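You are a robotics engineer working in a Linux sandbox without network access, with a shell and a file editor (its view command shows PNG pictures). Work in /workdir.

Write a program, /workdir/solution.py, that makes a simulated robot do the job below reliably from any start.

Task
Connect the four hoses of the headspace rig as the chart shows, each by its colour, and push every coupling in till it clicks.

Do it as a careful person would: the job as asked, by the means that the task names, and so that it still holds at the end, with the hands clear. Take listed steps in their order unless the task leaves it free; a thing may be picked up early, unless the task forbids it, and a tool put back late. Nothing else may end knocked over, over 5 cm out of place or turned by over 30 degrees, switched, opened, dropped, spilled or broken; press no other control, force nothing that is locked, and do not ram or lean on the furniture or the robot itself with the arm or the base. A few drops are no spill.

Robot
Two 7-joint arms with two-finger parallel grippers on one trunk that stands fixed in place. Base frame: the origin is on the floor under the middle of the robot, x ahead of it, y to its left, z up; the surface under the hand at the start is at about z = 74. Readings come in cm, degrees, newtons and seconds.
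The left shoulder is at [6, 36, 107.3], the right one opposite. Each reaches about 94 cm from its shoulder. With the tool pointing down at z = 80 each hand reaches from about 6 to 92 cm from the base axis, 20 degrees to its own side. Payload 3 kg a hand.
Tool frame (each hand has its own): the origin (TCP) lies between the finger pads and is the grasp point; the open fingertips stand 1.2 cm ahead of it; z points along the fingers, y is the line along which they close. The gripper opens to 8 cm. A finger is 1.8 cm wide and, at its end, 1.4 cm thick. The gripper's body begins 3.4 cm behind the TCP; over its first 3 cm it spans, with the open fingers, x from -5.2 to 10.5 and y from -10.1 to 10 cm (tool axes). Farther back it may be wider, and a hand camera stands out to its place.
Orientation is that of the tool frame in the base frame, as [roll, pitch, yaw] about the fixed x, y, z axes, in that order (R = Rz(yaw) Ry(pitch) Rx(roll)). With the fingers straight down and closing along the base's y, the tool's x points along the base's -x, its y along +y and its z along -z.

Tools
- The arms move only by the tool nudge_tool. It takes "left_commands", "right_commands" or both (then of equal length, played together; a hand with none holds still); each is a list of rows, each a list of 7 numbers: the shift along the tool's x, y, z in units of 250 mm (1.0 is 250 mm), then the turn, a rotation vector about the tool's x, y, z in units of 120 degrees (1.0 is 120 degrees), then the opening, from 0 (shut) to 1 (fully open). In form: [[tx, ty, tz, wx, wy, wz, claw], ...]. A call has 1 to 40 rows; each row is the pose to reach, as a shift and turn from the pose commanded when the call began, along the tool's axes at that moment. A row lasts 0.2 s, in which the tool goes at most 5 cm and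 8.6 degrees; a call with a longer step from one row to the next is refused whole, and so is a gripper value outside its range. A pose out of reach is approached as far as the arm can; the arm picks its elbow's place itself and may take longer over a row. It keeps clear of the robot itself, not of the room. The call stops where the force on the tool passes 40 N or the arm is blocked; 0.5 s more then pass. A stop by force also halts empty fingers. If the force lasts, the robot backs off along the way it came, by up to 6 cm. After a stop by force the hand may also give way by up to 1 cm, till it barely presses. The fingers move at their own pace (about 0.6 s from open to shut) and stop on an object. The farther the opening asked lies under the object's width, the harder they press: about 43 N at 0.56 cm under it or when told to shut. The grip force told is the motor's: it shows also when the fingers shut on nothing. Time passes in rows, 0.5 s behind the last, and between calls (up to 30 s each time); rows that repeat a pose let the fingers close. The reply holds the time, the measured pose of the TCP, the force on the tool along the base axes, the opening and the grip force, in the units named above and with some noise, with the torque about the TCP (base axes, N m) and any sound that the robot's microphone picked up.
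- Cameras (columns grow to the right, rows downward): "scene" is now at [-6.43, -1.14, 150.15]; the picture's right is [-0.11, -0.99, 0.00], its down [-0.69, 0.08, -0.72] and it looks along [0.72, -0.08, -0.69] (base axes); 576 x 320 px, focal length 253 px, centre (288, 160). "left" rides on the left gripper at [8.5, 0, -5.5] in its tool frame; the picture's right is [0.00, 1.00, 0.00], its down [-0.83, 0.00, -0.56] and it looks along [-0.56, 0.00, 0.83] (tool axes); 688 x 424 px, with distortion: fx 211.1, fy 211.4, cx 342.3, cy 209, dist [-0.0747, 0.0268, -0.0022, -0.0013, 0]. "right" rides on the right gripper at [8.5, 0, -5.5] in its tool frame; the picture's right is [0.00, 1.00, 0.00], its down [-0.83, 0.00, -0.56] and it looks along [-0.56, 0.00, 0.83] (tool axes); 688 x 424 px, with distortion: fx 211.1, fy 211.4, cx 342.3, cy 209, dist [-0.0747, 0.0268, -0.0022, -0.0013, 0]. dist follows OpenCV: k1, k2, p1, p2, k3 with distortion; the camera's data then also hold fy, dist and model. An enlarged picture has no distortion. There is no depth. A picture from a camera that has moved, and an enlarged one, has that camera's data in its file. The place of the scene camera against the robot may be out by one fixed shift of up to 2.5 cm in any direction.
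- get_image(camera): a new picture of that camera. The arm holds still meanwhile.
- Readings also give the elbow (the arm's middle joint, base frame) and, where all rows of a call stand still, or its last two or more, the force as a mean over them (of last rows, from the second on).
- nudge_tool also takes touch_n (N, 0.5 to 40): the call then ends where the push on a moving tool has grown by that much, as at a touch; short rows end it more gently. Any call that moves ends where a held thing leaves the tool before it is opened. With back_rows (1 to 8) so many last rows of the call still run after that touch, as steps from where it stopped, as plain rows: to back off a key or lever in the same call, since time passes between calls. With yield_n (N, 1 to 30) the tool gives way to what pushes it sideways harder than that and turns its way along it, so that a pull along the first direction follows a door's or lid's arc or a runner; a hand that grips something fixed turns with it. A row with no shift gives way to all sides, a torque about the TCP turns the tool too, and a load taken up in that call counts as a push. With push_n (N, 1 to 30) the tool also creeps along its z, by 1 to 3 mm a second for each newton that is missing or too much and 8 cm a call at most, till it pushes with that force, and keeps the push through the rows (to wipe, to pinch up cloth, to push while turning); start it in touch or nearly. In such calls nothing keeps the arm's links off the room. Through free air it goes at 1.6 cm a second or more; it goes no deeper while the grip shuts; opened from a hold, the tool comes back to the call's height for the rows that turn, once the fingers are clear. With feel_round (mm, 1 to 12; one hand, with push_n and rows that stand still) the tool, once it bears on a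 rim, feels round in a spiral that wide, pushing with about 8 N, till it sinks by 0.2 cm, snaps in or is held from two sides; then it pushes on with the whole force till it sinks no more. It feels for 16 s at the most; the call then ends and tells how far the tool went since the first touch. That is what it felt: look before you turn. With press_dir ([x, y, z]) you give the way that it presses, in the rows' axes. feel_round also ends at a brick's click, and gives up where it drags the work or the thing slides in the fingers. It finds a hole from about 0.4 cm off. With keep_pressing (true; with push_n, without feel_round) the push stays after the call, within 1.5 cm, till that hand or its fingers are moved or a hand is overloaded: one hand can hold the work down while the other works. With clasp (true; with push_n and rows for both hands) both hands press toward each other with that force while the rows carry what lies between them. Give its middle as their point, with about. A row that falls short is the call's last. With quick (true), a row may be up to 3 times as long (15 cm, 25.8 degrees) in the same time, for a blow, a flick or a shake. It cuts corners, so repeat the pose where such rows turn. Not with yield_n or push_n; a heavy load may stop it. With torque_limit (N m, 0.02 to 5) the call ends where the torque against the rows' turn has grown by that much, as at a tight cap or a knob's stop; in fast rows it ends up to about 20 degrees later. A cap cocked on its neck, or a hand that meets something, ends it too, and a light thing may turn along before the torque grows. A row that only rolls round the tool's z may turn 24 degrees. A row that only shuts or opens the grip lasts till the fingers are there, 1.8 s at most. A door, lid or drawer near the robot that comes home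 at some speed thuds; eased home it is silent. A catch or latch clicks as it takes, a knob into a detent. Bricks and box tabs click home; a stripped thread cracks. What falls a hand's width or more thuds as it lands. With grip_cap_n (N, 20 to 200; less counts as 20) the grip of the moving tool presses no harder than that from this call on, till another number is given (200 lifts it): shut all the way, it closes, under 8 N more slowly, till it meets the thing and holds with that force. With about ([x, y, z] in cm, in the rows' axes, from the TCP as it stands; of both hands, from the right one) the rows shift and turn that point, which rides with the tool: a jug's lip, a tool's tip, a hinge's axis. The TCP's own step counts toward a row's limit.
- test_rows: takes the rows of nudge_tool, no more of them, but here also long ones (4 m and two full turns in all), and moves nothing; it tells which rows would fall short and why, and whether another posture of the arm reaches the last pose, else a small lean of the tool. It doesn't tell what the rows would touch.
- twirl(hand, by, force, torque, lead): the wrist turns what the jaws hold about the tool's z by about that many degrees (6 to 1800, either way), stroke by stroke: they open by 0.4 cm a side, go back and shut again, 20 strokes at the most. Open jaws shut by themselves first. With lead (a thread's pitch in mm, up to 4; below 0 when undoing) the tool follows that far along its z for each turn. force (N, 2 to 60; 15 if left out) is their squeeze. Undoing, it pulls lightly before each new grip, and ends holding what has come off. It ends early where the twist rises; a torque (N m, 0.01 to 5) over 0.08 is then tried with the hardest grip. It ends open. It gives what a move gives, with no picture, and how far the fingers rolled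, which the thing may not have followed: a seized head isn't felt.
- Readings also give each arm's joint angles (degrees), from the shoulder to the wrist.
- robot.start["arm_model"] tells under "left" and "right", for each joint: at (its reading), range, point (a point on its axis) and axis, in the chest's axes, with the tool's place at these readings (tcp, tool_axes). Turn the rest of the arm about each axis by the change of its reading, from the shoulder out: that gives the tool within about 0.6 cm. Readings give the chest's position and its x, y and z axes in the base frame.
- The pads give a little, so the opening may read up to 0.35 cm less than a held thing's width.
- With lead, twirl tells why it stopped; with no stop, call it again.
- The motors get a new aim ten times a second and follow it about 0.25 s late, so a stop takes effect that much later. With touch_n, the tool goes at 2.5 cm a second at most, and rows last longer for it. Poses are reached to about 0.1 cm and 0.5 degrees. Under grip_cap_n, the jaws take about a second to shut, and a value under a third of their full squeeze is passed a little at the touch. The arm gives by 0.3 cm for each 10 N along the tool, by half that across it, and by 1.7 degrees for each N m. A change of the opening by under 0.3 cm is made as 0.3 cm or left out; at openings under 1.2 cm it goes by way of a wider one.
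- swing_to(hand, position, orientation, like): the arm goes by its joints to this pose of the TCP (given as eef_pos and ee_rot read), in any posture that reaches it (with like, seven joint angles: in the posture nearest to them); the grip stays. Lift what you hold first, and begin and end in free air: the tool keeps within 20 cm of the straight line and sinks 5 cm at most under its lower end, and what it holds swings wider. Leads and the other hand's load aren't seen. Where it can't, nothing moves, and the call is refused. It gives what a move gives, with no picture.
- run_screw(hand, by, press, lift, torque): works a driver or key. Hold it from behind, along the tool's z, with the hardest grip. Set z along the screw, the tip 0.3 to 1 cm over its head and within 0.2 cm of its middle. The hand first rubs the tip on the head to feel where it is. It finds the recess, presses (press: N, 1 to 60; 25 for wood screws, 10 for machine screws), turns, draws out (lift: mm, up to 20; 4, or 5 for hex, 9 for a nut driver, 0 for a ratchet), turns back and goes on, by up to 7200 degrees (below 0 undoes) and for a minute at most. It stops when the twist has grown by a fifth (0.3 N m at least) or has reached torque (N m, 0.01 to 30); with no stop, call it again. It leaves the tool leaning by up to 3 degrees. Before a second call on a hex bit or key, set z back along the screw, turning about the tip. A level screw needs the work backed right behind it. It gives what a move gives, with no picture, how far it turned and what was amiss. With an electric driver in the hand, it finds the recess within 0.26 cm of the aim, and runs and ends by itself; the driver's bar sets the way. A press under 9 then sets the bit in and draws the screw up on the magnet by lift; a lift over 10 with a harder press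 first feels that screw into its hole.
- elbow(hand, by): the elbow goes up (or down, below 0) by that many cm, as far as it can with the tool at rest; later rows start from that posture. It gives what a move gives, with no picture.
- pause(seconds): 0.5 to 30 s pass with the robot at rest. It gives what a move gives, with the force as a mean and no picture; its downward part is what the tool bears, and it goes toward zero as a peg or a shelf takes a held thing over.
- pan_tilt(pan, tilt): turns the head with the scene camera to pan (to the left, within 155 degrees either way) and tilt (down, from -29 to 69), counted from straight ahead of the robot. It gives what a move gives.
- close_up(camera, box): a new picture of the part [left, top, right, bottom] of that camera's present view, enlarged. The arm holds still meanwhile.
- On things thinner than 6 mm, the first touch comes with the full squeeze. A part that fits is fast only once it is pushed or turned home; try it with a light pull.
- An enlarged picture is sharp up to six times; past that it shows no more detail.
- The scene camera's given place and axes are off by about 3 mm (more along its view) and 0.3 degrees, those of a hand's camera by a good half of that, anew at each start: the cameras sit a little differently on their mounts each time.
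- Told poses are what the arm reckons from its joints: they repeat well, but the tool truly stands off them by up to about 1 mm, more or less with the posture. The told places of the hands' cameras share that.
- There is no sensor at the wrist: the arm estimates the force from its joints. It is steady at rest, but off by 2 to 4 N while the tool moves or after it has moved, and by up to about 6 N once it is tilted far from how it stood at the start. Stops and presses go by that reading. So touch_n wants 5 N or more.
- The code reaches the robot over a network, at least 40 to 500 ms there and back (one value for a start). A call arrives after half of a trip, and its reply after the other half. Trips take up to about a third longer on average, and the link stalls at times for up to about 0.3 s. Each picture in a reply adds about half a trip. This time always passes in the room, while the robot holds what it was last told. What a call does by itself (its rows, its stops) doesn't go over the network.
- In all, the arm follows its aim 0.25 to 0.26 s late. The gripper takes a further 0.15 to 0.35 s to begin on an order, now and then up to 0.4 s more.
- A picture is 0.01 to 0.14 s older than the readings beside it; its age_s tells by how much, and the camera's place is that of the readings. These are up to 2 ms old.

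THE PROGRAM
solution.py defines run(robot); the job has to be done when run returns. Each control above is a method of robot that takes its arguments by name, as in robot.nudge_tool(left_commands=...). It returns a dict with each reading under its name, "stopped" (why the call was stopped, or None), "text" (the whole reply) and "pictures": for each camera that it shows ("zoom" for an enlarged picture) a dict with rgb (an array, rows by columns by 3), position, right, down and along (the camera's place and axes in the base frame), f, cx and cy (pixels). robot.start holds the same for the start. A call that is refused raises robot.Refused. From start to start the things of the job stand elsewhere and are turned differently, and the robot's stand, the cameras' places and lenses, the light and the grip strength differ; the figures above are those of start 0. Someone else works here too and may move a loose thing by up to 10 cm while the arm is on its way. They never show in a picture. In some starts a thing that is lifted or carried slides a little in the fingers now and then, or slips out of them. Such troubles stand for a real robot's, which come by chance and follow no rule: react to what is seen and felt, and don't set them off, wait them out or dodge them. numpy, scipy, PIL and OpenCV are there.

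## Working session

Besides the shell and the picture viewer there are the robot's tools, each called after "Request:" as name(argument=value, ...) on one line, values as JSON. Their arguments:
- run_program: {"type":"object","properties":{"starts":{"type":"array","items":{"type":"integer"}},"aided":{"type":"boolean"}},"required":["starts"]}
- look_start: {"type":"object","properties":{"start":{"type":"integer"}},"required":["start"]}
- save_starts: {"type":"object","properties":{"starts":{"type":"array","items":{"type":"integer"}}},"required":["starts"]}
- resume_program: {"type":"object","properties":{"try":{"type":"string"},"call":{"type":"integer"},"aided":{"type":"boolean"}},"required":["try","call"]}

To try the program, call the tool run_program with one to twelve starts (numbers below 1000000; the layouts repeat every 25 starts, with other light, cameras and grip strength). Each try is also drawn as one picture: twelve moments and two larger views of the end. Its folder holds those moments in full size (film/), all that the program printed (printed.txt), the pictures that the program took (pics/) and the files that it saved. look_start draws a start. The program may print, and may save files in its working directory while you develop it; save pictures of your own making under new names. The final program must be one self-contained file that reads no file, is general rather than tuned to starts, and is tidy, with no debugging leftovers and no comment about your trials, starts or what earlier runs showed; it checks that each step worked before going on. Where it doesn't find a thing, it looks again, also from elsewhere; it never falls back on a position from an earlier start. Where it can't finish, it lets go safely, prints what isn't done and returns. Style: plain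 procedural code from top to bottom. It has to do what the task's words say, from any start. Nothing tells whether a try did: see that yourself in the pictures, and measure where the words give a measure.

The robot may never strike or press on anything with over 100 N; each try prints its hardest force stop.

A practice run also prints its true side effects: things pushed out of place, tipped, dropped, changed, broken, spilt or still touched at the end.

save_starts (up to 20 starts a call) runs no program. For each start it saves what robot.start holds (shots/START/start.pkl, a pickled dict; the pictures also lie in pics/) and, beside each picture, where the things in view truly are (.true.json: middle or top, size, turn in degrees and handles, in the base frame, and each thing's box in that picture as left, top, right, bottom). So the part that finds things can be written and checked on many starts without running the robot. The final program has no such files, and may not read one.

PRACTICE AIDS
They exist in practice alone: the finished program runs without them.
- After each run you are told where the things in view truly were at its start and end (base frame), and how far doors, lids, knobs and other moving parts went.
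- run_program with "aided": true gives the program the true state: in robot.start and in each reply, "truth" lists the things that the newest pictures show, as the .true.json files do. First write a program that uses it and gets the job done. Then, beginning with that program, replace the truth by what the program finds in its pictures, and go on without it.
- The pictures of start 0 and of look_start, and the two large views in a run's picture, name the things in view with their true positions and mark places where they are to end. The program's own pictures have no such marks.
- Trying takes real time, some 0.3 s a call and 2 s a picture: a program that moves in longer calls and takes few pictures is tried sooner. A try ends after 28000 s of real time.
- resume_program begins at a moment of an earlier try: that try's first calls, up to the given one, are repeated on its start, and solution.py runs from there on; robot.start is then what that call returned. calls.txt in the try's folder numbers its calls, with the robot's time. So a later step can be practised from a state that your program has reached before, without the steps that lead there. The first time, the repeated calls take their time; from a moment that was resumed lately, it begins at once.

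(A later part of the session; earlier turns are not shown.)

```bash
cd /workdir && cat src/c_motion.py src/d_rig.py src/e_table.py
```

```text
# ---------------------------------------------------------------- moving

def frame(yaw, tilt):
    """Tool axes with the fingers down and leaning by `tilt` toward the heading `yaw`; the camera is behind them."""
    return Rotation.from_euler("ZY", [yaw, -tilt], degrees=True).as_matrix() @ np.diag([-1.0, 1.0, -1.0])


def measured(hand):
    return np.array(NOW[hand + "_eef_pos"], float), Rotation.from_euler("xyz", NOW[hand + "_ee_rot"], degrees=True).as_matrix()


def force(hand):
    return np.array(NOW[hand + "_wrist_force"], float)


def take_aim_from_readings(hand):
    position, axes = measured(hand)
    aim = AIM.setdefault(hand, {"yaw": 0.0, "opening": 8.0, "parked": False})
    yaw = np.degrees(np.arctan2(-axes[0, 1], axes[1, 1]))
    aim.update(at=position, axes=axes, yaw=aim["yaw"] + wrap(yaw - aim["yaw"]), tilt=np.degrees(np.arcsin(-axes[2, 0])))


def wrap(angle):
    return (angle + 180) % 360 - 180


def stages(hand, ways, step, turn):
    """Short steps from the commanded pose through the (position, yaw, tilt) poses of `ways`."""
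    at, yaw, tilt = AIM[hand]["at"], AIM[hand]["yaw"], AIM[hand]["tilt"]
    poses = []
    for to, to_yaw, to_tilt in ways:
        count = int(max(1, np.ceil(np.linalg.norm(to - at) / step), np.ceil(np.hypot(to_yaw - yaw, to_tilt - tilt) / turn)))
        poses += [(at + k * (to - at), yaw + k * (to_yaw - yaw), tilt + k * (to_tilt - tilt)) for k in np.arange(1, count + 1) / count]
        at, yaw, tilt = np.asarray(to, float), to_yaw, to_tilt
    return poses


def commands(hand, poses):
    aim = AIM[hand]
    rows = [np.r_[aim["axes"].T @ (at - aim["at"]) / 25,
                  Rotation.from_matrix(aim["axes"].T @ frame(yaw, tilt)).as_rotvec(degrees=True) / 120,
                  aim["opening"] / 8].tolist() for at, yaw, tilt in poses]
    return {hand + "_commands": rows}


def move(robot, hand, ways, step=3.5, turn=7.0, opening=None, loaded=False, **options):
    """Moves a hand through `ways`. True if it got there without a stop."""
    aim = AIM[hand]
    aim["parked"] = False
    if opening is not None:
        aim["opening"] = opening
    poses = stages(hand, ways, step, turn)
    while poses:
        count = 1
        while count < min(40, len(poses)) and abs(poses[count][1] - aim["yaw"]) < 150:
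            count += 1
        call(robot.nudge_tool(**commands(hand, poses[:count]), **options))
        at, yaw, tilt = poses[count - 1]
        aim.update(at=at, axes=frame(yaw, tilt), yaw=yaw, tilt=tilt)
        poses = poses[count:]
        if NOW["stopped"]:
            log("STOP", hand, NOW["stopped"], measured(hand)[0], "aim", at, "F", force(hand))  #DBG
            take_aim_from_readings(hand)
            return False
    position, axes = measured(hand)
    miss = Rotation.from_matrix(aim["axes"].T @ axes).as_rotvec()
    if np.linalg.norm(position - aim["at"]) > 1 or np.linalg.norm(miss) > 0.07: log("SHORT", hand, position, aim["at"], np.degrees(miss), NOW["text"][-200:] if "short" in NOW["text"] else "")  #DBG
    if loaded:
        return True
    if np.linalg.norm(position - aim["at"]) > 1 or np.linalg.norm(miss) > 0.07:
        take_aim_from_readings(hand)
        return False
    aim.update(at=(aim["at"] + position) / 2, axes=aim["axes"] @ Rotation.from_rotvec(miss / 2).as_matrix())
    return True


def call(reply):
    NOW.update(reply)
    if any(word in line for line in reply["text"].splitlines() if line.startswith("heard") for word in ("snap", "click")):
        NOW["clicked"] = True
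    if "heard" in reply["text"]: log([l for l in reply["text"].splitlines() if "heard" in l])  #DBG
    return reply


def shift(robot, hand, by, **options):
    aim = AIM[hand]
    return move(robot, hand, [(aim["at"] + by, aim["yaw"], aim["tilt"])], **options)


def set_grip(robot, hand, opening):
    AIM[hand]["opening"] = opening
    call(robot.nudge_tool(**{hand + "_commands": [[0, 0, 0, 0, 0, 0, opening / 8]] * 3}))
    return NOW[hand + "_width"]


def in_reach(robot, hand, ways):
    poses = stages(hand, ways, 15.0, 30.0)
    return len(poses) <= 40 and "short" not in robot.test_rows(**commands(hand, poses))["text"]


def rise(robot, hand, height):
    """Straight up from the work; a hand that is low beside the rig first draws back a little."""
    at = AIM[hand]["at"]
    if at[2] < height - 0.5:
        near = "in" in RIG and depth_of(at) < 9
        shift(robot, hand, (height - at[2]) * UP - (0.25 * (height - at[2]) * RIG["in"] if near else 0))


def use_hand(robot, hand):
    """Parks the other hand at its own side."""
    for other, side in HANDS.items():
        if other != hand and not AIM[other]["parked"]:
            rise(robot, other, TABLE + 20)
            move(robot, other, [(np.array([42.0, 50.0 * side, TABLE + 30]), 0.0, 0.0)], step=4.5)
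            AIM[other]["parked"] = True


def picture(robot, hand, box=None):
    reply = call(robot.get_image(camera=hand) if box is None else robot.close_up(camera=hand, box=[int(b) for b in box]))
    pic = dict(reply["pictures"][hand if box is None else "zoom"])
    if hand in WHITE:
        pic["tints"] = tints(pic["rgb"], WHITE[hand])
    return pic


def camera_now(hand):
    """The hand camera's data at the hand's present pose."""
    position, axes = measured(hand)
    own = AIM[hand]["camera"]
    return dict(own, position=position + axes @ own["position"], **{k: axes @ own[k] for k in ("right", "down", "along")})


def box_around(camera, points, least=40):
    rows, columns = camera["rgb"].shape[:2]
    pixels = project(camera, points)
    middle = (pixels.min(axis=0) + pixels.max(axis=0)) / 2
    span = np.ptp(pixels, axis=0)
    half = np.array([columns, rows]) * min(max(span[0] / columns, span[1] / rows, least / rows), 1.0) / 2
    middle = np.clip(middle, half, [columns, rows] - half)
    return [int(round(v)) for v in np.r_[middle - half, middle + half]]


def zoom_on(robot, hand, point, radius):
    camera = camera_now(hand)
    corners = point + radius * np.array([camera["right"], -camera["right"], camera["down"], -camera["down"]])
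    return picture(robot, hand, box_around(camera, corners, least=72))


# ---------------------------------------------------------------- the rig and its chart

def depth_of(points):
    """Distance in front of the units' faces."""
    return (RIG["ports"][0] - points) @ RIG["in"]


def side_of(points):
    """Distance to the left of the rig's middle."""
    return (points - RIG["ports"].mean(axis=0)) @ RIG["side"]


def rig_point(depth, side, height):
    return (RIG["ports"].mean(axis=0) - depth * RIG["in"] + side * RIG["side"]) * [1, 1, 0] + height * UP


def find_rig(robot):
    rings = []
    for x, middle, height, tilt in ((54, -2, 22, 25), (52, -14, 26, 20), (52, 10, 26, 20), (44, -2, 30, 25)):
        for hand in sorted(HANDS, key=lambda h: -HANDS[h] * (middle - AIM["left"]["at"][1] + 20)):
            move(robot, hand, [(np.array([x, middle + 20.0 * HANDS[hand], TABLE + height]), 0.0, tilt)], step=4.5, opening=8.0)
        for hand in HANDS:
            for box in ([20, 100, 364, 312], [324, 100, 668, 312]):
                rings += find_rings(picture(robot, hand, box))
        rig = fit_rig(rings)
        if rig and len(rig["ports"]) == 2 * len(COLOURS):
            RIG.update(rig, yaw=np.degrees(np.arctan2(rig["in"][1], rig["in"][0])), close={}, done=set())
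            for hand in HANDS:
                WHITE[hand] = table_colour(picture(robot, hand), rig["ports"], rig["in"])
            log("rig", rig["ports"][:, 1], rig["ports"][[0, -1], 0], rig["ports"][0, 2], WHITE)  #DBG
            return True
    return False


def find_chart(robot):
    for hand in HANDS:
        use_hand(robot, hand)
    for reach, height in ((30, 28), (42, 28), (24, 34), (60, 30)):
        middle = rig_point(-18, 0, TABLE + height)
        toward = middle - robot.start["pictures"]["scene"]["position"]
        call(robot.pan_tilt(pan=float(np.degrees(np.arctan2(toward[1], toward[0]))), tilt=float(-np.degrees(np.arcsin(unit(toward)[2])))))
        view = picture(robot, "scene")
        corners = [middle + a * reach * RIG["side"] + b * 0.7 * reach * UP for a in (-1, 1) for b in (-1, 1)]
        colours = read_chart(picture(robot, "scene", box_around(view, corners)))
        if colours:
            RIG["colours"] = colours
            log("chart", colours)  #DBG
            return True
    return False


def measure_port(robot, hand, port):
    """A port's place as this hand's camera sees it from close by, held as it will be for the push."""
    if (hand, port) in RIG["close"]:
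        return True
    use_hand(robot, hand)
    rough = RIG["ports"][port]
    for back, aside, above in ((8.0, 0.0, 3.0), (9.0, 1.5, 4.5), (11.0, -1.5, 4.5)):
        spot = rough - back * RIG["in"] + aside * RIG["side"] + above * UP
        move(robot, hand, [(spot + 7 * UP - 2 * RIG["in"], RIG["yaw"], TILT), (spot, RIG["yaw"], TILT)], opening=8.0)
        call(robot.pause(seconds=0.5))
        rings = [r for r in find_rings(zoom_on(robot, hand, rough, 3.0)) if np.linalg.norm(r["at"] - rough) < 1.8]
        if rings:
            on_face = rings[0]["from"] + rings[0]["ray"] * depth_of(rings[0]["from"]) / (rings[0]["ray"] @ RIG["in"])
            RIG["close"][hand, port] = 0.7 * rings[0]["at"] + 0.3 * on_face
            log("port", hand, port, rings[0]["at"], on_face)  #DBG
            return True
    return False


# ---------------------------------------------------------------- what lies on the table

def hover(robot, hand, depth, side, height):
    """Holds a hand so that its camera stands `height` above a place on the table."""
    tilt = -10.0
    at = rig_point(depth, side, TABLE + height) - frame(RIG["yaw"], tilt) @ AIM[hand]["camera"]["position"]
    rise(robot, hand, TABLE + 18)
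    move(robot, hand, [(at, RIG["yaw"], tilt)], step=4.5, opening=8.0)


def table_map(pics, corner, size):
    """A picture of a rectangle of the table from straight above: the cells that show each hose colour."""
    xs, ys = (corner[i] + np.arange(0, size[i], CELL) for i in (0, 1))
    grid = np.stack(np.broadcast_arrays(xs[:, None], ys[None], TABLE + 0.4), -1)
    pixels = [project(pic, grid) for pic in pics]
    masks = {c: np.max([sample(pic["tints"][c], at) for pic, at in zip(pics, pixels)], axis=0) > 0.5 for c in COLOURS}
    free = depth_of(grid) > 0
    return {"corner": np.array(corner[:2]), "grid": grid, "masks": {c: m & free for c, m in masks.items()}, "pixels": pixels}


def disc(radius):
    return cv2.getStructuringElement(cv2.MORPH_ELLIPSE, (2 * int(round(radius / CELL)) + 1,) * 2)


def crossings(table):
    """Pairs (lower, upper) of hoses that cross: the upper one shows in a gap between two pieces of the lower."""
    pairs = set()
    for lower in COLOURS:
        count, labels, stats, _ = cv2.connectedComponentsWithStats(table["masks"][lower].astype(np.uint8))
        pieces = [cv2.dilate((labels == k).astype(np.uint8), disc(0.6)) for k in range(1, count) if stats[k, 4] > 40]
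        if len(pieces) > 1:
            gaps = np.sum(pieces, axis=0) > 1
            pairs |= {(lower, upper) for upper in COLOURS if upper != lower and (gaps & table["masks"][upper]).sum() > 8}
    return pairs


def seat_state(port):
    return np.r_[RIG["ports"][port] - BODY_HALF * RIG["in"], RIG["yaw"], 0.0]


def is_seat_image(pics, coupling):
    """True if this find is only a coupling that sits in its port, seen against the table."""
    ray = unit(coupling["state"][:3] - pics[0]["position"])
    return any(np.linalg.norm(np.cross(seat_state(port)[:3] - pics[0]["position"], ray)) < 1.3
               for port in RIG["done"] if RIG["colours"][port] == coupling["colour"])


def open_ports(colour):
    return [port for port, c in enumerate(RIG["colours"]) if c == colour and port not in RIG["done"]]


def survey(robot, depth=25.0, spread=19.0, height=34.0):
    """Looks down with both hands. Gives the loose couplings and the crossings of the hoses."""
    for hand in sorted(HANDS, key=lambda h: AIM[h]["parked"]):
        hover(robot, hand, depth, spread * HANDS[hand], height)
    found, under = [], set()
    for hand in HANDS:
        pics = [picture(robot, hand, [130, 0, 558, 264]), picture(robot, hand)]
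        dump("survey_" + hand, [bare(p) for p in pics])  #DBG
        corner = pics[0]["position"][:2] - [0.45 * height, 1.25 * height]
        size = (0.45 * height + depth, 2.5 * height)
        for colour in COLOURS:
            if open_ports(colour):
                found += [c for c in find_couplings(pics, colour, corner, size) if depth_of(c["state"][:3]) > 0.3 and not is_seat_image(pics, c)]
        under |= crossings(table_map(pics[:1], corner, size))
    loose = []
    for one in sorted(found, key=lambda c: -(c["share"] + c["steep"] + 0.3 * c["tail"])):
        same = [c for c in loose if c["colour"] == one["colour"]]
        if len(same) < len(open_ports(one["colour"])) and all(np.linalg.norm(c["state"][:3] - one["state"][:3]) > 2.0 for c in same):
            if one["tail"] > 0.25 or one["share"] > 0.75:
                loose.append(one)
    log("survey", " ".join(f"{c['colour'][0]}{c['state'][[0, 1, 3]].round(0)}{c['share']:.1f}/{c['sure']:.1f}" for c in loose), "under", under)  #DBG
    return loose, under


def inspect(robot, coupling):
    """Looks at a coupling from straight above. Gives it anew, with maps of the room around it, or None."""
    spot = coupling["state"][:3]
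    hand = "left" if spot[1] > 0 else "right"
    use_hand(robot, hand)
    hover(robot, hand, max(depth_of(spot) + 2, 12), side_of(spot), 29.0)
    pics = [zoom_on(robot, hand, spot, 9.0), picture(robot, hand)]
    dump("inspect_" + hand, [bare(p) for p in pics])  #DBG
    near = [c for c in find_couplings(pics[:1], coupling["colour"], spot[:2] - 5, (10, 10))
            if np.linalg.norm(c["state"][:3] - spot) < 2.5 and not is_seat_image(pics, c)]
    if not near:
        return None
    coupling = min(near, key=lambda c: np.linalg.norm(c["state"][:3] - spot))
    table = table_map(pics, spot[:2] - 28, (56, 56))
    grid, state = table["grid"], coupling["state"]
    along = (grid - state[:3]) @ heading(state[3])
    across = np.abs((grid - state[:3]) @ heading(state[3] + 90))
    itself = (along < 2.3) & (along > -4.5) & (across < 1.2)
    hoses = np.any([mask & ~(itself & (colour == coupling["colour"])) for colour, mask in table["masks"].items()], axis=0)
    shade = sample(cv2.GaussianBlur(pics[1]["rgb"], (0, 0), 1.0).astype(np.float32), table["pixels"][1]) / np.float32(WHITE[hand])
    bright, dark = shade.max(axis=2), shade.min(axis=2)
    foreign = (bright > 0) & ((bright - dark > 0.13 * bright) | (bright < 0.3))
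    coloured = cv2.dilate(np.any(list(table["masks"].values()), axis=0).astype(np.uint8), disc(0.6)) > 0
    solid = cv2.morphologyEx((foreign & ~coloured).astype(np.uint8), cv2.MORPH_OPEN, disc(0.8)) > 0
    solid |= cv2.morphologyEx(np.any(list(table["masks"].values()), axis=0).astype(np.uint8), cv2.MORPH_OPEN, disc(1.9)) > 0
    solid &= (np.abs(side_of(grid)) > np.abs(side_of(RIG["ports"])).max() + 3) | (depth_of(grid) > 3)
    solid |= depth_of(grid) < 0.3
    for port in RIG["done"]:
        solid |= (depth_of(grid) < 4.2) & (np.abs(side_of(grid) - side_of(RIG["ports"][port])) < 0.9)
    table.update(hoses=distance_map(hoses), solid=distance_map(solid))
    cv2.imwrite(f"map{NOW['t']:06.1f}.jpg", np.clip(np.where(solid[..., None], shade * [90, 90, 200], np.where(hoses[..., None], shade * 70, shade[..., ::-1] * 150)), 0, 255)[::-1, ::-1].astype(np.uint8))  #DBG
    log("inspect", coupling["colour"], state, f"{coupling['share']:.2f} {coupling['sure']:.2f}", true_of(coupling["colour"]))  #DBG
    return dict(coupling, table=table)


def distance_map(mask):
    """Distance to the mask's cells, below zero inside it."""
    mask = mask.astype(np.uint8)
    return CELL * (cv2.distanceTransform(1 - mask, cv2.DIST_L2, 5) - cv2.distanceTransform(mask, cv2.DIST_L2, 5))


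def room(table, kind, at, yaw, *patches):
    """Least distance to hoses or solid things from rectangles (back, front, right, left) that ride with the hand."""
    least = 9.0
    for back, front, right, left in patches:
        ahead, aside = np.meshgrid(np.linspace(back, front, int((front - back) / 0.3) + 2), np.linspace(right, left, int((left - right) / 0.3) + 2))
        points = at + ahead[..., None] * heading(yaw) + aside[..., None] * heading(yaw + 90)
        least = min(least, sample(table[kind], ((points[..., :2] - table["corner"]) / CELL)[..., ::-1], 9.0).min())
    return float(least)


def hand_room(table, at, yaw):
    return room(table, "solid", at, yaw, (-6.0, 0.8, -10.2, 10.2), (-13.0, 3.0, -2.5, 2.5))


def best_grasp(coupling):
    """The grip on the rear of the body that leaves most room; the jaws may be turned against it, as they set it straight."""
    state, table = coupling["state"], coupling["table"]
    options = []
    for twist, back, extra in itertools.product((0, -10, 10, -20, 20, -30, 30), (GRIP_BACK, GRIP_BACK + 0.25, GRIP_BACK - 0.25), (1.5, 0.9)):
        yaw = RIG["yaw"] + wrap(state[3] + twist - RIG["yaw"])
        opening = (2 * BODY_R + 1.8 * abs(np.sin(np.radians(twist)))) / np.cos(np.radians(twist)) + extra
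        at = state[:3] - (back - 0.4) * heading(state[3]) - 0.4 * heading(yaw)
        at[2] = TABLE + BODY_R + GRIP_UP
        fingers = room(table, "hoses", at, yaw, (-0.6, 1.4, -opening / 2 - 1.4, opening / 2 + 1.4))
        body = hand_room(table, at, yaw)
        score = 6 * min(fingers, 0.4) + 6 * min(body, 0.6) - abs(twist) / 25 - abs(back - GRIP_BACK) + 0.4 * extra
        options.append({"at": at, "yaw": yaw, "opening": opening, "fingers": fingers, "body": body, "score": score, "back": back, "twist": twist})
    return max(options, key=lambda o: (o["body"] > 0.2, o["score"]))
```

```bash
cd /workdir && cat src/f_work.py; cat showheld.py; cat mont.py
```

```text
# ---------------------------------------------------------------- taking and plugging a coupling

def held_state(robot, hand, colour, last=None):
    """The held coupling's state, counted from the TCP of a hand with no yaw and the usual tilt. None if it is not seen."""
    position, axes = measured(hand)
    level = frame(0, TILT) @ axes.T
    usual = np.array([GRIP_BACK, 0, -GRIP_UP, 0, 0])
    pic = zoom_on(robot, hand, position + level.T @ usual[:3], 2.4)
    pic.update(position=level @ (pic["position"] - position), **{k: level @ pic[k] for k in ("right", "down", "along")})
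    dump("held_" + hand + "_" + colour, (bare(pic), WHITE[hand]))  #DBG
    guesses = [usual if last is None else last] + [usual + [ahead, 0, lift, 0, pitch] for ahead, lift, pitch in
                                                   ((0, -0.3, -20), (0, 0.3, 20), (1, 0, 0), (-1, 0, 0), (0, -0.6, 0), (0, 0.6, 0))]
    best, best_share = None, 0.5
    for guess in guesses:
        state, share = fit_body([pic], colour, guess, [0.25, 0.3, 0.3, 1.0, 6.0], searches=(0.5, 0.3, 0.15, 0.1), close=0.06)
        if share > best_share + (0 if best is None else 0.06):
            best, best_share = state, share
        if best_share > 0.72:
            break
    log("held", best, f"{best_share:.2f}", "w", NOW[hand + "_width"], "tcp", position, true_of(colour))  #DBG
    return best


def take(robot, hand, coupling, grasp):
    """Grips a coupling where it lies. True if the fingers hold its body."""
    at, yaw, state = grasp["at"], grasp["yaw"], coupling["state"]
    if not move(robot, hand, approach(at, yaw)[:-1], opening=grasp["opening"]):
        return False
    pic = zoom_on(robot, hand, state[:3], 3.5)
    seen, share = fit_body([pic], coupling["colour"], state, [0.5, 0.5, 0.1, 10, 2])
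    log("above", seen, f"{share:.2f}")  #DBG
    if share < 0.4 or np.linalg.norm(seen[:3] - state[:3]) > 0.9:
        return False
    across = heading(yaw + 90)
    at = at + ((seen[:3] - state[:3]) @ across) * across + 0.5 * ((seen[:3] - state[:3]) @ heading(yaw)) * heading(yaw)
    move(robot, hand, [(at + 2.5 * UP, yaw, TILT)], step=1.5)
    if not move(robot, hand, [(at, yaw, TILT)], step=0.3, touch_n=7.0):
        if measured(hand)[0][2] > at[2] + 0.5:
            return False
    width = set_grip(robot, hand, 0.0)
    log("grip", width, measured(hand)[0], force(hand))  #DBG
    return 1.2 < width < 1.68


def approach(at, yaw):
    lead = at + 17 * UP - max(0.0, 15 - depth_of(at)) * RIG["in"]
    return [(lead, yaw, TILT), (at + 6 * UP, yaw, TILT), (at, yaw, TILT)]


def let_go(robot, hand, opening=2.8):
    set_grip(robot, hand, opening)
    take_aim_from_readings(hand)
    shift(robot, hand, 3 * UP, step=1.0)
    rise(robot, hand, CARRY_Z + 3)


def put_down(robot, hand, at, yaw):
    """Lays the held coupling on the table."""
    above = np.r_[at[:2], max(AIM[hand]["at"][2], at[2] + 2)]
    move(robot, hand, [(above, yaw, TILT)], step=2.0, touch_n=15.0)
    shift(robot, hand, (at[2] + 0.1 - AIM[hand]["at"][2]) * UP, step=0.4, touch_n=7.0)
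    let_go(robot, hand)


def push_pose(hand, port, held):
    """Where the hand is when the coupling that it holds is home in this port."""
    tilt = TILT - held[4]
    turn = frame(RIG["yaw"], tilt) @ frame(0, TILT).T
    nose = held[:3] + (BODY_HALF + NOSE) * heading(0, held[4])
    return RIG["close"].get((hand, port), RIG["ports"][port]) + NOSE * RIG["in"] - turn @ nose, RIG["yaw"], tilt


def carry_ways(at, yaw, home):
    """From above a place on the table to the front of a port, high enough to pass over plugged hoses."""
    start = np.r_[at[:2], CARRY_Z]
    lane = start - max(0.0, 10 - depth_of(start)) * RIG["in"]
    front = home - 3.0 * RIG["in"]
    over = np.r_[(home - 6.0 * RIG["in"])[:2], CARRY_Z]
    if abs(yaw - RIG["yaw"]) > 25:
        lane = lane + (over - lane) * min(0.5, 6 / np.linalg.norm(over - lane)) * [1, 1, 0] - 2 * RIG["in"]
        return [(start, yaw, TILT), (lane, RIG["yaw"] + np.clip(yaw - RIG["yaw"], -20, 20), TILT), (over, RIG["yaw"], TILT), (front, RIG["yaw"], TILT)]
    return [(start, yaw, TILT), (over, RIG["yaw"], TILT), (front, RIG["yaw"], TILT)]


def push_home(robot, hand, home, yaw, tilt):
    """Pushes along the port's axis in small steps and gives way sideways. True once it has clicked."""
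    inward = RIG["in"]
    move(robot, hand, [(home - (NOSE + 0.4) * inward, yaw, tilt)], step=0.5, touch_n=8.0)
    rest = force(hand)
    NOW["clicked"] = False
    depth = -NOSE + 0.3
    while depth < 1.5:
        went = move(robot, hand, [(home + depth * inward, yaw, tilt)], step=0.15, loaded=True)
        load = force(hand) - rest
        push, gone = -load @ inward, (measured(hand)[0] - home) @ inward
        log("  push", f"{depth:.2f} {gone:.2f}", load, measured(hand)[0] - home, NOW["clicked"])  #DBG
        if NOW["clicked"]:
            return True
        if not went or push > 36 or (push > 16 and gone < -NOSE + 0.05):
            return False
        sideways = load + push * inward
        home = home + 0.015 * sideways * max(0.0, 1 - 2.5 / (np.linalg.norm(sideways) + 1e-6))
        depth += 0.25
    return False


def plug(robot, hand, coupling, grasp, port):
    """Takes a coupling and pushes it into a port. True if it clicked."""
    colour = coupling["colour"]
    if not take(robot, hand, coupling, grasp):
        let_go(robot, hand, grasp["opening"])
        return False
    at, yaw = AIM[hand]["at"], grasp["yaw"]
    shift(robot, hand, 2.5 * UP, step=0.6, touch_n=9.0)
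    held = held_state(robot, hand, colour)
    if held is None or not move(robot, hand, carry_ways(at, yaw, push_pose(hand, port, held)[0]), step=2.0, turn=6.0, touch_n=9.0):
        put_down(robot, hand, at, yaw)
        return False
    for aside, above in ((0, 0), (0, 0.2), (0, -0.2), (0.2, 0), (-0.2, 0)):
        held = held_state(robot, hand, colour, held) if NOW[hand + "_width"] > 1.0 else None
        if held is None:
            break
        home, port_yaw, tilt = push_pose(hand, port, held)
        home = home + aside * RIG["side"] + above * UP
        if push_home(robot, hand, home, port_yaw, tilt):
            held_state(robot, hand, colour, held)  #DBG
            shift(robot, hand, 0.8 * (measured(hand)[0] - AIM[hand]["at"]), loaded=True)
            let_go(robot, hand)
            return True
        move(robot, hand, [(home - 3.0 * RIG["in"], port_yaw, tilt)], step=0.5)
    shift(robot, hand, (CARRY_Z - AIM[hand]["at"][2]) * UP - 3 * RIG["in"], step=1.5, touch_n=12.0)
    put_down(robot, hand, at, yaw)
    return False


# ---------------------------------------------------------------- the job

def pairings(loose, colour):
    """This hose's loose couplings with their ports, left to left so that it does not cross itself; the leading end first."""
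    ends = sorted((c for c in loose if c["colour"] == colour), key=lambda c: -side_of(c["state"][:3]))
    ports = open_ports(colour)
    if len(ends) < len(ports):
        return [(c, min(ports, key=lambda p: abs(side_of(RIG["ports"][p]) - side_of(c["state"][:3])))) for c in ends]
    pairs = list(zip(ends, ports))
    leftward = sum(side_of(RIG["ports"][p]) - side_of(c["state"][:3]) for c, p in pairs) > 0
    return pairs if leftward else pairs[::-1]


def hose_order(loose, under):
    """The order in which the fewest couplings end up beneath a plugged hose and the fewest hoses are pulled from under another."""
    def cost(order):
        total = sum(100 * k for k, colour in enumerate(order) if len(open_ports(colour)) == 1)
        for first, later in itertools.combinations(order, 2):
            span = [side_of(RIG["ports"][p]) for p, c in enumerate(RIG["colours"]) if c == first]
            total += 12 * ((first, later) in under and (later, first) not in under)
            for coupling, port in pairings(loose, later):
                at = coupling["state"][:3]
                if min(span) - 3 < side_of(at) < max(span) + 3 and depth_of(at) < 24:
                    total += 8 + abs(side_of(RIG["ports"][port]) - side_of(at))
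        return total
    return min(itertools.permutations([c for c in COLOURS if open_ports(c)]), key=cost)


def choose_hand(robot, grasp, port):
    home = RIG["ports"][port] - (BODY_HALF + GRIP_BACK) * RIG["in"] + GRIP_UP * UP
    for hand in sorted(HANDS, key=lambda h: -HANDS[h] * (grasp["at"][1] + home[1])):
        use_hand(robot, hand)
        if in_reach(robot, hand, approach(grasp["at"], grasp["yaw"]) + carry_ways(grasp["at"], grasp["yaw"], home) + [(home + RIG["in"], RIG["yaw"], TILT)]):
            return hand
    return None


def run(robot):
    for store in (NOW, AIM, WHITE, RIG):
        store.clear()
    call(robot.start)
    for hand in HANDS:
        take_aim_from_readings(hand)
        position, axes = measured(hand)
        pic = robot.start["pictures"][hand]
        AIM[hand]["camera"] = dict(pic, position=axes.T @ (pic["position"] - position), **{k: axes.T @ pic[k] for k in ("right", "down", "along")})
    if not find_rig(robot) or not find_chart(robot):
        print("Not done: the rig or its chart was not found.")
        return
    for _ in range(16):
        if len(RIG["done"]) == len(RIG["ports"]):
            break
        loose, under = survey(robot)
        order = hose_order(loose, under)
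        log("order", order)  #DBG
        for coupling, port in [pair for colour in order for pair in pairings(loose, colour)]:
            coupling = inspect(robot, coupling)
            if coupling is None:
                continue
            grasp = best_grasp(coupling)
            log("grasp port", port, {k: np.round(v, 2) if k == "at" else round(float(v), 2) for k, v in grasp.items()})  #DBG
            hand = choose_hand(robot, grasp, port) if grasp["body"] > 0.2 else None
            log("hand", hand)  #DBG
            if hand is None or not measure_port(robot, hand, port):
                continue
            if plug(robot, hand, coupling, grasp, port):
                RIG["done"].add(port)
                log("DONE", port)  #DBG
            else: log("FAILED", port)  #DBG
            break
    survey(robot)  #DBG
    for hand in HANDS:
        use_hand(robot, hand)
    print("done", sorted(RIG["done"]))
import sys,pickle,glob,os
os.chdir('/workdir/tmp'); sys.path.insert(0,'/workdir')
import solution as S, numpy as np, cv2
os.chdir('/workdir')
tiles=[]
for f in sys.argv[1:]:
    pic,white=pickle.load(open(f,'rb')); colour=f.split('_')[-1][:-4]
    pic['tints']=S.tints(pic['rgb'],white)
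    st,sh=S.fit_held(pic,colour) if hasattr(S,'fit_held') else S.fit_body([pic],colour,[1.05,0,-.85,0,0],[0.25,0.3,0.3,1.0,6.0],searches=(0.5,0.3,0.15,0.1),close=0.06)
    im=pic['rgb'].copy(); m=np.dstack([(pic['tints'][colour]*255).astype(np.uint8)]*3)
    if st is not None:
        for p in S.body_outline(pic,st)[0]:
            for I in(im,m): cv2.circle(I,tuple(int(v) for v in p),2,(255,0,255),-1)
    print(f.split('/')[-1],st,round(sh,2))
    tiles.append(np.vstack([im[60:400,204:484],m[60:400,204:484]]))
cv2.imwrite('tmp/m.png',np.hstack(tiles)[...,::-1])
import sys
from PIL import Image
out=sys.argv[1]; nc=int(sys.argv[2]); fs=sys.argv[3:]
ims=[Image.open(f).convert('RGB') for f in fs]
W=max(i.size[0] for i in ims);H=max(i.size[1] for i in ims)
nr=(len(ims)+nc-1)//nc
M=Image.new('RGB',(W*nc,H*nr))
for i,im in enumerate(ims): M.paste(im,((i%nc)*W,(i//nc)*H))
M.save(out)
```

```bash
cd /workdir && ls runs/008_start1 | head -100; cat runs/008_start1/log.txt | cut -c1-200 | head -150
```

```text
calls.txt
d0014.8_survey_left.pkl
d0014.8_survey_right.pkl
d0020.8_inspect_right.pkl
d0039.9_held_left_blue.pkl
d0057.2_held_left_blue.pkl
d0068.4_held_left_blue.pkl
d0078.7_survey_left.pkl
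d0078.7_survey_right.pkl
d0085.3_inspect_right.pkl
d0105.3_held_left_blue.pkl
d0114.3_held_left_blue.pkl
d0123.2_held_left_blue.pkl
d0133.2_survey_left.pkl
d0133.2_survey_right.pkl
d0139.0_inspect_right.pkl
d0153.1_held_right_red.pkl
d0161.8_held_right_red.pkl
d0170.7_held_right_red.pkl
d0180.1_survey_left.pkl
d0180.1_survey_right.pkl
d0185.5_inspect_right.pkl
d0198.5_held_right_red.pkl
d0205.2_held_right_red.pkl
d0215.0_held_right_red.pkl
d0225.8_survey_left.pkl
d0225.8_survey_right.pkl
d0231.9_inspect_left.pkl
d0252.0_held_right_yellow.pkl
d0270.2_held_right_yellow.pkl
d0279.0_held_right_yellow.pkl
d0289.0_survey_left.pkl
d0289.0_survey_right.pkl
d0295.7_inspect_right.pkl
d0310.5_held_right_yellow.pkl
d0317.8_held_right_yellow.pkl
d0325.9_held_right_yellow.pkl
d0336.5_survey_left.pkl
d0336.5_survey_right.pkl
d0341.3_inspect_left.pkl
d0356.6_held_left_green.pkl
d0370.4_held_left_green.pkl
d0380.4_held_left_green.pkl
d0391.0_survey_left.pkl
d0391.0_survey_right.pkl
d0395.8_inspect_left.pkl
d0408.7_held_left_green.pkl
d0414.7_held_left_green.pkl
d0427.7_held_left_green.pkl
d0440.9_held_left_green.pkl
d0454.2_held_left_green.pkl
d0467.6_held_left_green.pkl
d0498.5_survey_left.pkl
d0498.5_survey_right.pkl
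d0503.4_inspect_left.pkl
d0513.5_held_left_green.pkl
d0519.7_held_left_green.pkl
d0532.7_held_left_green.pkl
d0545.9_held_left_green.pkl
d0559.1_held_left_green.pkl
d0572.5_held_left_green.pkl
d0603.7_survey_left.pkl
d0603.7_survey_right.pkl
d0608.6_inspect_left.pkl
d0618.7_held_left_green.pkl
d0624.8_held_left_green.pkl
d0638.1_held_left_green.pkl
d0651.3_held_left_green.pkl
d0664.6_held_left_green.pkl
d0677.8_held_left_green.pkl
d0708.8_survey_left.pkl
d0708.8_survey_right.pkl
d0713.6_inspect_left.pkl
d0723.5_held_left_green.pkl
d0729.5_held_left_green.pkl
d0742.6_held_left_green.pkl
d0756.0_held_left_green.pkl
d0769.1_held_left_green.pkl
d0782.4_held_left_green.pkl
d0813.8_survey_left.pkl
d0813.8_survey_right.pkl
d0818.5_inspect_left.pkl
d0828.5_held_left_green.pkl
d0834.6_held_left_green.pkl
d0847.7_held_left_green.pkl
d0861.0_held_left_green.pkl
d0874.4_held_left_green.pkl
d0887.8_held_left_green.pkl
d0918.3_survey_left.pkl
d0918.3_survey_right.pkl
d0922.3_inspect_left.pkl
d0932.1_held_left_green.pkl
d0938.0_held_left_green.pkl
d0951.0_held_left_green.pkl
d0964.1_held_left_green.pkl
d0977.3_held_left_green.pkl
d0990.7_held_left_green.pkl
d1021.0_survey_left.pkl
d1021.0_survey_right.pkl
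d1025.8_inspect_left.pkl
   3.0 rig [ 25.13  19.6    9.8   -1.94  -7.54 -19.14 -28.84 -34.43] [75.52 75.98] 78.27487846283286 {'left': array([147. , 177. , 168.5]), 'right': array([135., 167., 157.])}
   9.5 chart ['blue', 'green', 'blue', 'green', 'yellow', 'red', 'yellow', 'red']
  14.8 survey b[ 60. -16. -33.]1.0/1.0 r[ 64. -29.  24.]1.0/1.0 r[ 68. -38.  23.]1.0/1.0 b[ 65.  -7. -27.]1.0/1.0 g[66. 22. -9.]0.9/1.0 y[ 65.   4. -30.]0.9/1.0 y[ 70.  13. -29.]0.8/1.0 g[ 68.  32. -1
  14.8 order ('blue', 'red', 'yellow', 'green')
  20.8 inspect blue [ 65.09  -7.3   74.76 -32.01  -0.86] 1.00 1.00 [([65.1, -7.3, 74.7], -32.0, 90), ([59.8, -15.8, 74.7], -32.0, 90)]
  20.8 grasp port 0 {'at': array([64.2 , -6.75, 75.6 ]), 'yaw': -32.01, 'opening': 3.0, 'fingers': 2.83, 'body': 5.14, 'score': 6.6, 'back': 1.05, 'twist': 0.0}
  25.0 hand left
  29.4 port left 0 [75.62 25.26 78.5 ] [75.52 25.26 78.53]
  33.0 above [ 64.79  -7.05  74.93 -32.14   2.62] 0.86
  38.4 grip 1.39 [64.05 -6.54 75.58] [-0.4 -0.9  1. ]
  39.9 held [ 1.89  0.16 -1.05  1.25 -4.27] 0.67 w 1.39 tcp [64.03 -6.54 78.08] [([65.1, -7.2, 77.2], -32.0, 90), ([59.8, -15.8, 74.7], -32.0, 90)]
  57.2 held [ 1.23  0.06 -0.62  0.11  2.88] 0.73 w 1.39 tcp [69.02 25.07 79.33] [([70.3, 25.1, 78.5], 0.0, 90), ([59.6, -0.6, 74.7], -58.0, 90)]
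  60.6   push -0.70 -0.68 [-0.9 -0.6 -0.9] [-0.68 -0.04 -0.07] False
  61.6   push -0.45 -0.48 [-2.2  1.1  0.5] [-0.48  0.04 -0.01] False
  62.6   push -0.20 -0.37 [-6.3  0.8  0.5] [-0.37  0.02 -0.  ] False
  63.5   push 0.05 -0.28 [-11.1   1.2   1.9] [-0.28  0.01  0.01] False
  64.5   push 0.30 -0.16 [-17.5   2.5   3.8] [-0.16  0.02  0.01] False
  65.5   push 0.55 -0.03 [-20.    2.8   3.9] [-0.03  0.02 -0.01] False
  66.4   push 0.80 -0.00 [-28.4   1.8   6.6] [-0.   -0.01 -0.04] False
  67.4   push 1.05 0.20 [-26.8   1.9   4.9] [ 0.2  -0.04 -0.1 ] False
  68.4 ['heard: snap']
  68.4   push 1.30 0.34 [-31.4   2.1   6.1] [ 0.34 -0.05 -0.19] True
  68.4 held [ 1.66  0.08 -0.57  0.7  10.63] 0.77 w 1.39 tcp [73.13 25.2  79.16] [([74.3, 25.3, 78.3], 0.0, 87), ([59.8, 0.0, 74.7], -67.0, 90)]
  73.5 DONE 0
  78.7 survey r[ 64. -29.  22.]1.0/1.0 r[ 68. -38.  22.]1.0/1.0 g[66. 22. -8.]0.9/1.0 b[ 60.  -0. -67.]0.9/1.0 y[ 65.   4. -29.]0.9/1.0 y[ 70.  13. -28.]0.9/1.0 g[68. 32. -8.]0.9/1.0 under {('yellow',
  78.7 order ('blue', 'red', 'yellow', 'green')
  85.3 inspect blue [ 59.84   0.01  74.76 -65.01   0.16] 0.95 1.00 [([74.3, 25.3, 78.3], 0.0, 88), ([59.8, 0.0, 74.7], -67.0, 90)]
  85.3 grasp port 2 {'at': array([59.4 ,  0.96, 75.6 ]), 'yaw': -65.01, 'opening': 3.0, 'fingers': 2.54, 'body': 6.46, 'score': 6.6, 'back': 1.05, 'twist': 0.0}
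  89.7 hand left
  95.0 port left 2 [75.66  9.96 78.5 ] [75.64  9.96 78.5 ]
  98.5 above [ 59.78   0.42  74.93 -67.6    2.8 ] 0.86
 103.8 grip 1.39 [59.44  1.21 75.61] [-0.6  0.1  0.4]
 105.3 held [ 1.46  0.21 -0.73  0.38  3.32] 0.75 w 1.39 tcp [59.41  1.24 78.08] [([74.3, 25.3, 78.3], 1.0, 88), ([59.9, 0.1, 77.2], -65.0, 90)]
 114.3 held [ 1.25  0.05 -0.66  0.14  2.44] 0.80 w 1.39 tcp [69.64  9.64 79.32] [([74.3, 25.3, 78.2], 1.0, 89), ([70.9, 9.7, 78.4], 0.0, 90)]
 117.4   push -0.70 -0.69 [0.2 0.4 0.1] [-0.69 -0.04  0.05] False
 118.4   push -0.45 -0.48 [-2.8  1.9  1.1] [-0.48 -0.    0.02] False
 119.3   push -0.20 -0.34 [-5.6  1.7  1. ] [-0.34 -0.    0.01] False
 120.3   push 0.05 -0.22 [-10.6   2.9   2.3] [-0.22  0.01  0.03] False
 121.3   push 0.30 -0.14 [-14.9   4.    3.4] [-0.14 -0.02  0.01] False
 122.2   push 0.55 0.10 [-14.9   4.5   3.7] [ 0.1  -0.05 -0.02] False
 123.2 ['heard: snap']
 123.2   push 0.80 0.26 [-17.3   2.5   2.2] [ 0.26 -0.06 -0.07] True
 123.2 held [ 1.8   0.06 -0.67 -0.52 11.1 ] 0.75 w 1.39 tcp [73.09  9.92 79.21] [([74.3, 25.3, 78.2], 1.0, 89), ([74.3, 10.0, 78.3], 0.0, 87)]
 127.9 DONE 2
 133.2 survey r[ 64. -29.  23.]1.0/1.0 r[ 68. -38.  23.]1.0/1.0 g[ 66.  22. -14.]0.9/1.0 g[ 68.  32. -12.]0.9/1.0 y[ 65.   5. -31.]1.0/1.0 y[ 70.  13. -22.]0.8/1.0 under {('yellow', 'blue')}
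 133.2 order ('red', 'yellow', 'green')
 139.0 inspect red [ 63.79 -28.63  74.76  24.    -1.09] 1.00 1.00 [([63.8, -28.6, 74.7], 24.0, 90), ([67.8, -37.8, 74.7], 24.0, 90)]
 139.0 grasp port 5 {'at': array([ 62.83, -29.05,  75.6 ]), 'yaw': 24.0, 'opening': 3.0, 'fingers': 2.83, 'body': 8.08, 'score': 6.6, 'back': 1.05, 'twist': 0.0}
 139.0 hand right
 142.9 port right 5 [ 76.32 -18.99  78.08] [ 75.86 -19.    78.21]
 145.6 above [ 63.83 -28.61  74.77  23.78  -0.15] 0.84
 151.6 grip 1.39 [ 62.8  -29.03  75.68] [-1.2 -0.3  3.3]
 153.1 held [ 1.32  0.   -0.99 -0.57  0.64] 0.91 w 1.39 tcp [ 62.84 -29.04  78.01] [([63.8, -28.6, 77.1], 24.0, 90), ([67.8, -37.8, 74.7], 24.0, 90)]
 161.8 held [ 1.34  0.06 -1.01 -0.71  1.46] 0.91 w 1.39 tcp [ 70.32 -19.08  79.08] [([71.3, -19.0, 78.2], 0.0, 90), ([68.2, -37.4, 74.7], -22.0, 90)]
 164.9   push -0.70 -0.76 [-1.3  0.4  2.3] [-0.76  0.02  0.03] False
 165.9   push -0.45 -0.65 [-6.8 -0.4  4.4] [-0.65  0.04  0.03] False
 166.8   push -0.20 -0.50 [-10.6  -0.4   4.5] [-0.5   0.04  0.04] False
 167.8   push 0.05 -0.45 [-14.4  -0.6   5.5] [-0.45  0.04  0.01] False
 168.8   push 0.30 -0.37 [-19.1  -2.1   7.8] [-0.37  0.04 -0.05] False
 169.7   push 0.55 -0.22 [-21.1  -2.3   6.2] [-0.22  0.08 -0.12] False
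 170.7 ['heard: snap']
 170.7   push 0.80 0.07 [-20.1  -1.5   5.7] [ 0.07  0.05 -0.17] True
 170.7 held [ 1.59  0.08 -0.97 -0.14  9.66] 0.84 w 1.39 tcp [ 73.34 -19.07  79.24] [([74.3, -19.0, 78.3], 0.0, 88), ([68.3, -37.3, 74.7], -31.0, 90)]
 175.1 DONE 5
 180.1 survey g[ 66.  22. -14.]0.9/1.0 y[ 70.  13. -35.]0.9/1.0 y[ 65.   4. -29.]0.9/1.0 r[ 68. -37. -32.]0.9/1.0 g[68. 32. -9.]0.9/1.0 under {('yellow', 'blue')}
 180.1 order ('red', 'yellow', 'green')
 185.5 inspect red [ 68.37 -37.28  74.76 -31.4   -0.47] 1.00 1.00 [([74.3, -19.0, 78.3], 0.0, 88), ([68.3, -37.3, 74.7], -31.0, 90)]
 185.5 grasp port 7 {'at': array([ 67.48, -36.73,  75.6 ]), 'yaw': -31.4, 'opening': 3.0, 'fingers': 2.83, 'body': 2.2, 'score': 6.6, 'back': 1.05, 'twist': 0.0}
 185.5 hand right
 189.2 port right 7 [ 76.2  -34.29  78.12] [ 75.98 -34.3   78.18]
 191.7 above [ 68.35 -37.23  74.73 -31.29  -0.32] 0.86
 196.9 grip 1.39 [ 67.49 -36.67  75.6 ] [-1.4 -2.1  1.4]
 198.5 held [ 1.52  0.09 -1.01  0.14  1.29] 0.84 w 1.39 tcp [ 67.47 -36.71  78.13] [([74.3, -19.0, 78.3], 0.0, 89), ([68.4, -37.2, 77.3], -31.0, 90)]
 205.2 held [ 1.52  0.03 -0.96 -0.48  1.63] 0.91 w 1.39 tcp [ 70.01 -34.43  79.12] [([74.3, -19.0, 78.2], 0.0, 89), ([71.1, -34.4, 78.3], 0.0, 90)]
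 208.2   push -0.70 -0.71 [-0.9  0.   0.4] [-0.71 -0.01  0.02] False
 209.2   push -0.45 -0.55 [-3.2 -0.3  0.3] [-0.55 -0.    0.04] False
 210.2   push -0.20 -0.43 [-6.9 -0.1  1.3] [-0.43 -0.    0.03] False
 211.1   push 0.05 -0.32 [-11.2  -0.4   1.6] [-0.32 -0.01  0.05] False
 212.1   push 0.30 -0.23 [-16.1  -0.3   2.8] [-0.23 -0.01  0.04] False
 213.1   push 0.55 -0.08 [-20.2  -0.5   3.4] [-0.08 -0.02  0.06] False
 214.0   push 0.80 0.04 [-24.6  -0.3   3.4] [0.04 0.   0.05] False
 215.0 ['heard: snap']
 215.0   push 1.05 0.29 [-24.8  -0.3   3.9] [ 0.29 -0.01  0.01] True
 215.0 held [ 1.68  0.07 -0.91  0.14  9.41] 0.83 w 1.39 tcp [ 73.33 -34.36  79.19] [([74.3, -19.0, 78.2], 0.0, 90), ([74.3, -34.3, 78.3], 0.0, 87)]
 220.0 DONE 7
 225.8 survey g[ 66.  22. -13.]0.9/1.0 y[ 65.   4. -29.]0.8/1.0 g[ 68.  32. -10.]0.9/1.0 y[ 70.  13. -35.]0.7/1.0 under {('yellow', 'blue')}
 225.8 order ('yellow', 'green')
 231.9 inspect yellow [ 64.76   4.72  74.76 -30.73  -0.08] 0.83 1.00 [([70.1, 13.3, 74.7], -30.0, 90), ([65.1, 4.7, 74.7], -30.0, 90)]
 231.9 grasp port 6 {'at': array([63.85,  5.25, 75.6 ]), 'yaw': -30.73, 'opening': 3.0, 'fingers': 2.84, 'body': 2.99, 'score': 6.6, 'back': 1.05, 'twist': 0.0}
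 236.2 hand right
 241.5 port right 6 [ 76.21 -28.71  78.08] [ 75.94 -28.72  78.16]
 245.2 above [ 65.06   4.69  74.77 -30.46   0.13] 0.84
 250.4 grip 1.39 [64.02  5.33 75.61] [-0.4 -1.6  1. ]
 252.0 held [ 1.58  0.08 -0.93 -0.4   0.54] 0.80 w 1.39 tcp [64.03  5.29 78.1 ] [([70.1, 13.3, 74.7], -30.0, 90), ([65.2, 4.6, 77.3], -31.0, 90)]
 270.2 held [ 1.73  0.02 -0.97 -0.81  1.87] 0.86 w 1.39 tcp [ 69.95 -28.84  79.16] [([64.6, -4.0, 74.7], 51.0, 90), ([71.3, -28.8, 78.3], 0.0, 90)]
 273.1   push -0.70 -0.71 [-0.9 -1.2 -0.2] [-0.71  0.03  0.06] False
 274.1   push -0.45 -0.59 [-4.7 -1.2  0.5] [-0.59  0.02  0.03] False
 275.1   push -0.20 -0.41 [-8.5 -0.6  0.4] [-0.41  0.03  0.03] False
 276.1   push 0.05 -0.35 [-11.   -1.    0.7] [-0.35  0.03  0.03] False
 277.1   push 0.30 -0.24 [-17.   -0.6   2.2] [-0.24  0.06  0.05] False
 278.0   push 0.55 -0.12 [-19.7  -1.4   4.3] [-0.12  0.04  0.03] False
 279.0 ['heard: snap']
 279.0   push 0.80 0.13 [-20.6  -1.7   4. ] [0.13 0.02 0.01] True
 279.0 held [ 1.81  0.03 -0.74 -1.12 15.37] 0.86 w 1.39 tcp [ 72.96 -28.75  79.17] [([64.7, -4.3, 74.7], 56.0, 90), ([74.2, -28.7, 78.3], 0.0, 87)]
 283.4 DONE 6
 289.0 survey g[ 66.  22. -16.]0.9/1.0 g[ 68.  32. -12.]0.9/1.0 y[65. -4. 56.]0.9/1.0 under {('red', 'yellow')}
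 289.0 order ('yellow', 'green')
 295.7 inspect yellow [64.76 -4.33 74.76 58.6  -0.04] 0.97 1.00 [([64.7, -4.3, 74.7], 56.0, 90), ([74.3, -28.7, 78.3], 0.0, 88)]
 295.7 grasp port 4 {'at': array([64.21, -5.23, 75.6 ]), 'yaw': 58.6, 'opening': 3.0, 'fingers': 2.83, 'body': 2.18, 'score': 6.6, 'back': 1.05, 'twist': 0.0}
 295.7 hand right
 300.2 port right 4 [76.23 -7.32 78.07] [75.77 -7.33 78.2 ]
 303.7 above [64.75 -4.35 74.77 55.93  0.66] 0.86
 308.9 grip 1.39 [64.22 -5.23 75.61] [-0.7 -1.1  0.3]
 310.5 held [ 1.06  0.03 -0.86  0.73 -0.14] 0.89 w 1.39 tcp [64.2  -5.2  78.05] [([64.7, -4.4, 77.2], 60.0, 90), ([74.3, -28.7, 78.3], 0.0, 88)]
 317.8 held [ 1.05  0.08 -0.88  0.74  0.39] 0.91 w 1.39 tcp [70.4  -7.46 79.  ] [([71.4, -7.4, 78.2], 1.0, 90), ([74.3, -28.7, 78.2], 0.0, 89)]
 321.1   push -0.70 -0.85 [-6.5  0.8  3.1] [-0.85  0.03  0.03] False
 322.0   push -0.45 -0.74 [-9.9 -0.2  2.9] [-0.74  0.04  0.03] False
 323.0   push -0.20 -0.61 [-15.4  -1.    4.1] [-0.61  0.05  0.04] False
 323.9   push 0.05 -0.52 [-19.5  -1.8   5.2] [-0.52  0.06  0.01] False
 324.9   push 0.30 -0.39 [-21.7  -2.    5.6] [-0.39  0.1  -0.04] False
 325.9 ['heard: snap']
 325.9   push 0.55 -0.15 [-22.2  -0.9   3. ] [-0.15  0.09 -0.06] True
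 325.9 held [ 1.17  0.06 -0.75  0.56 10.34] 0.73 w 1.39 tcp [73.3  -7.36 79.07] [([74.3, -7.3, 78.2], 0.0, 89), ([74.3, -28.7, 78.2], -1.0, 89)]
 330.5 DONE 4
 336.5 survey g[ 66.  22. -13.]0.9/1.0 g[ 68.  32. -10.]0.9/1.0 under {('red', 'yellow')}
 336.5 order ('green',)
 341.3 inspect green [ 66.07  22.08  74.76 -12.42  -0.72] 0.97 1.00 [([68.3, 31.9, 74.7], -12.0, 90), ([66.3, 22.1, 74.7], -12.0, 90)]
 341.3 grasp port 3 {'at': array([65.04, 22.31, 75.6 ]), 'yaw': -12.42, 'opening': 3.0, 'fingers': -0.35, 'body': 2.84, 'score': 2.1, 'back': 1.05, 'twist': 0.0}
 341.3 hand left
 346.4 port left 3 [75.6  -1.72 78.5 ] [75.73 -1.72 78.47]
 349.5 above [ 65.91  22.16  74.94 -12.51   1.4 ] 0.84
 353.5 STOP left stopped in row 9 (left hand): the force on the tool changed by as much as was asked; the commanded pose now lies on the row's line, as far along as the tool got [65.09 22.41 76.  ] ai
 355.1 grip 1.39 [65.05 22.42 76.02] [ 1.9 -0.1  4.1]
 356.6 held [  0.99   0.09  -1.41   0.02 -14.51] 0.73 w 1.39 tcp [65.   22.38 78.42] [([68.3, 31.9, 74.7], -12.0, 90), ([66.2, 22.2, 77.2], -11.0, 91)]
 370.4 held [ 1.38  0.09 -1.06  1.05  6.18] 0.77 w 1.36 tcp [69.78 -1.84 79.55] [([67.8, 16.4, 74.8], 17.0, 88), ([71.0, -1.8, 78.3], 1.0, 91)]
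 373.7   push -0.70 -0.73 [-1.2 -0.4 -0.7] [-0.73 -0.04  0.  ] False
 374.6   push -0.45 -0.46 [-1.4  0.  -1.3] [-0.46 -0.   -0.05] False
 375.6   push -0.20 -0.31 [-4.   0.3 -0.1] [-0.31  0.01 -0.01] False
 376.6   push 0.05 -0.16 [-8.1  1.1  0.8] [-0.16 -0.    0.02] False
 377.5   push 0.30 0.00 [-13.3   2.1   1.5] [ 0.   -0.01  0.01] False
 378.5   push 0.55 0.04 [-17.6   3.3   2.7] [ 0.04 -0.02  0.02] False
 379.5   push 0.80 0.13 [-22.5   2.6   3.8] [ 0.13 -0.02 -0.02] False
 380.4 ['heard: snap']
 380.4   push 1.05 0.48 [-18.1   2.    1.2] [ 0.48 -0.05 -0.08] True
 380.4 held [ 1.16  0.07 -0.9   1.18 11.37] 0.80 w 1.36 tcp [73.26 -1.84 79.66] [([67.9, 16.3, 74.8], 22.0, 87), ([74.3, -1.8, 78.3], 1.0, 86)]
 385.4 DONE 3
 391.0 survey g[68. 16. 23.]0.9/1.0 under {('red', 'yellow'), ('blue', 'green')}
 391.0 order ('green',)
 395.8 inspect green [67.83 16.31 74.76 19.96 -0.58] 0.95 1.00 [([67.9, 16.3, 74.8], 22.0, 87), ([74.3, -1.8, 78.3], 1.0, 87)]
 395.8 grasp port 1 {'at': array([66.84, 15.95, 75.6 ]), 'yaw': 19.96, 'opening': 3.0, 'fingers': 2.85, 'body': 1.15, 'score': 6.6, 'back': 1.05, 'twist': 0.0}
```

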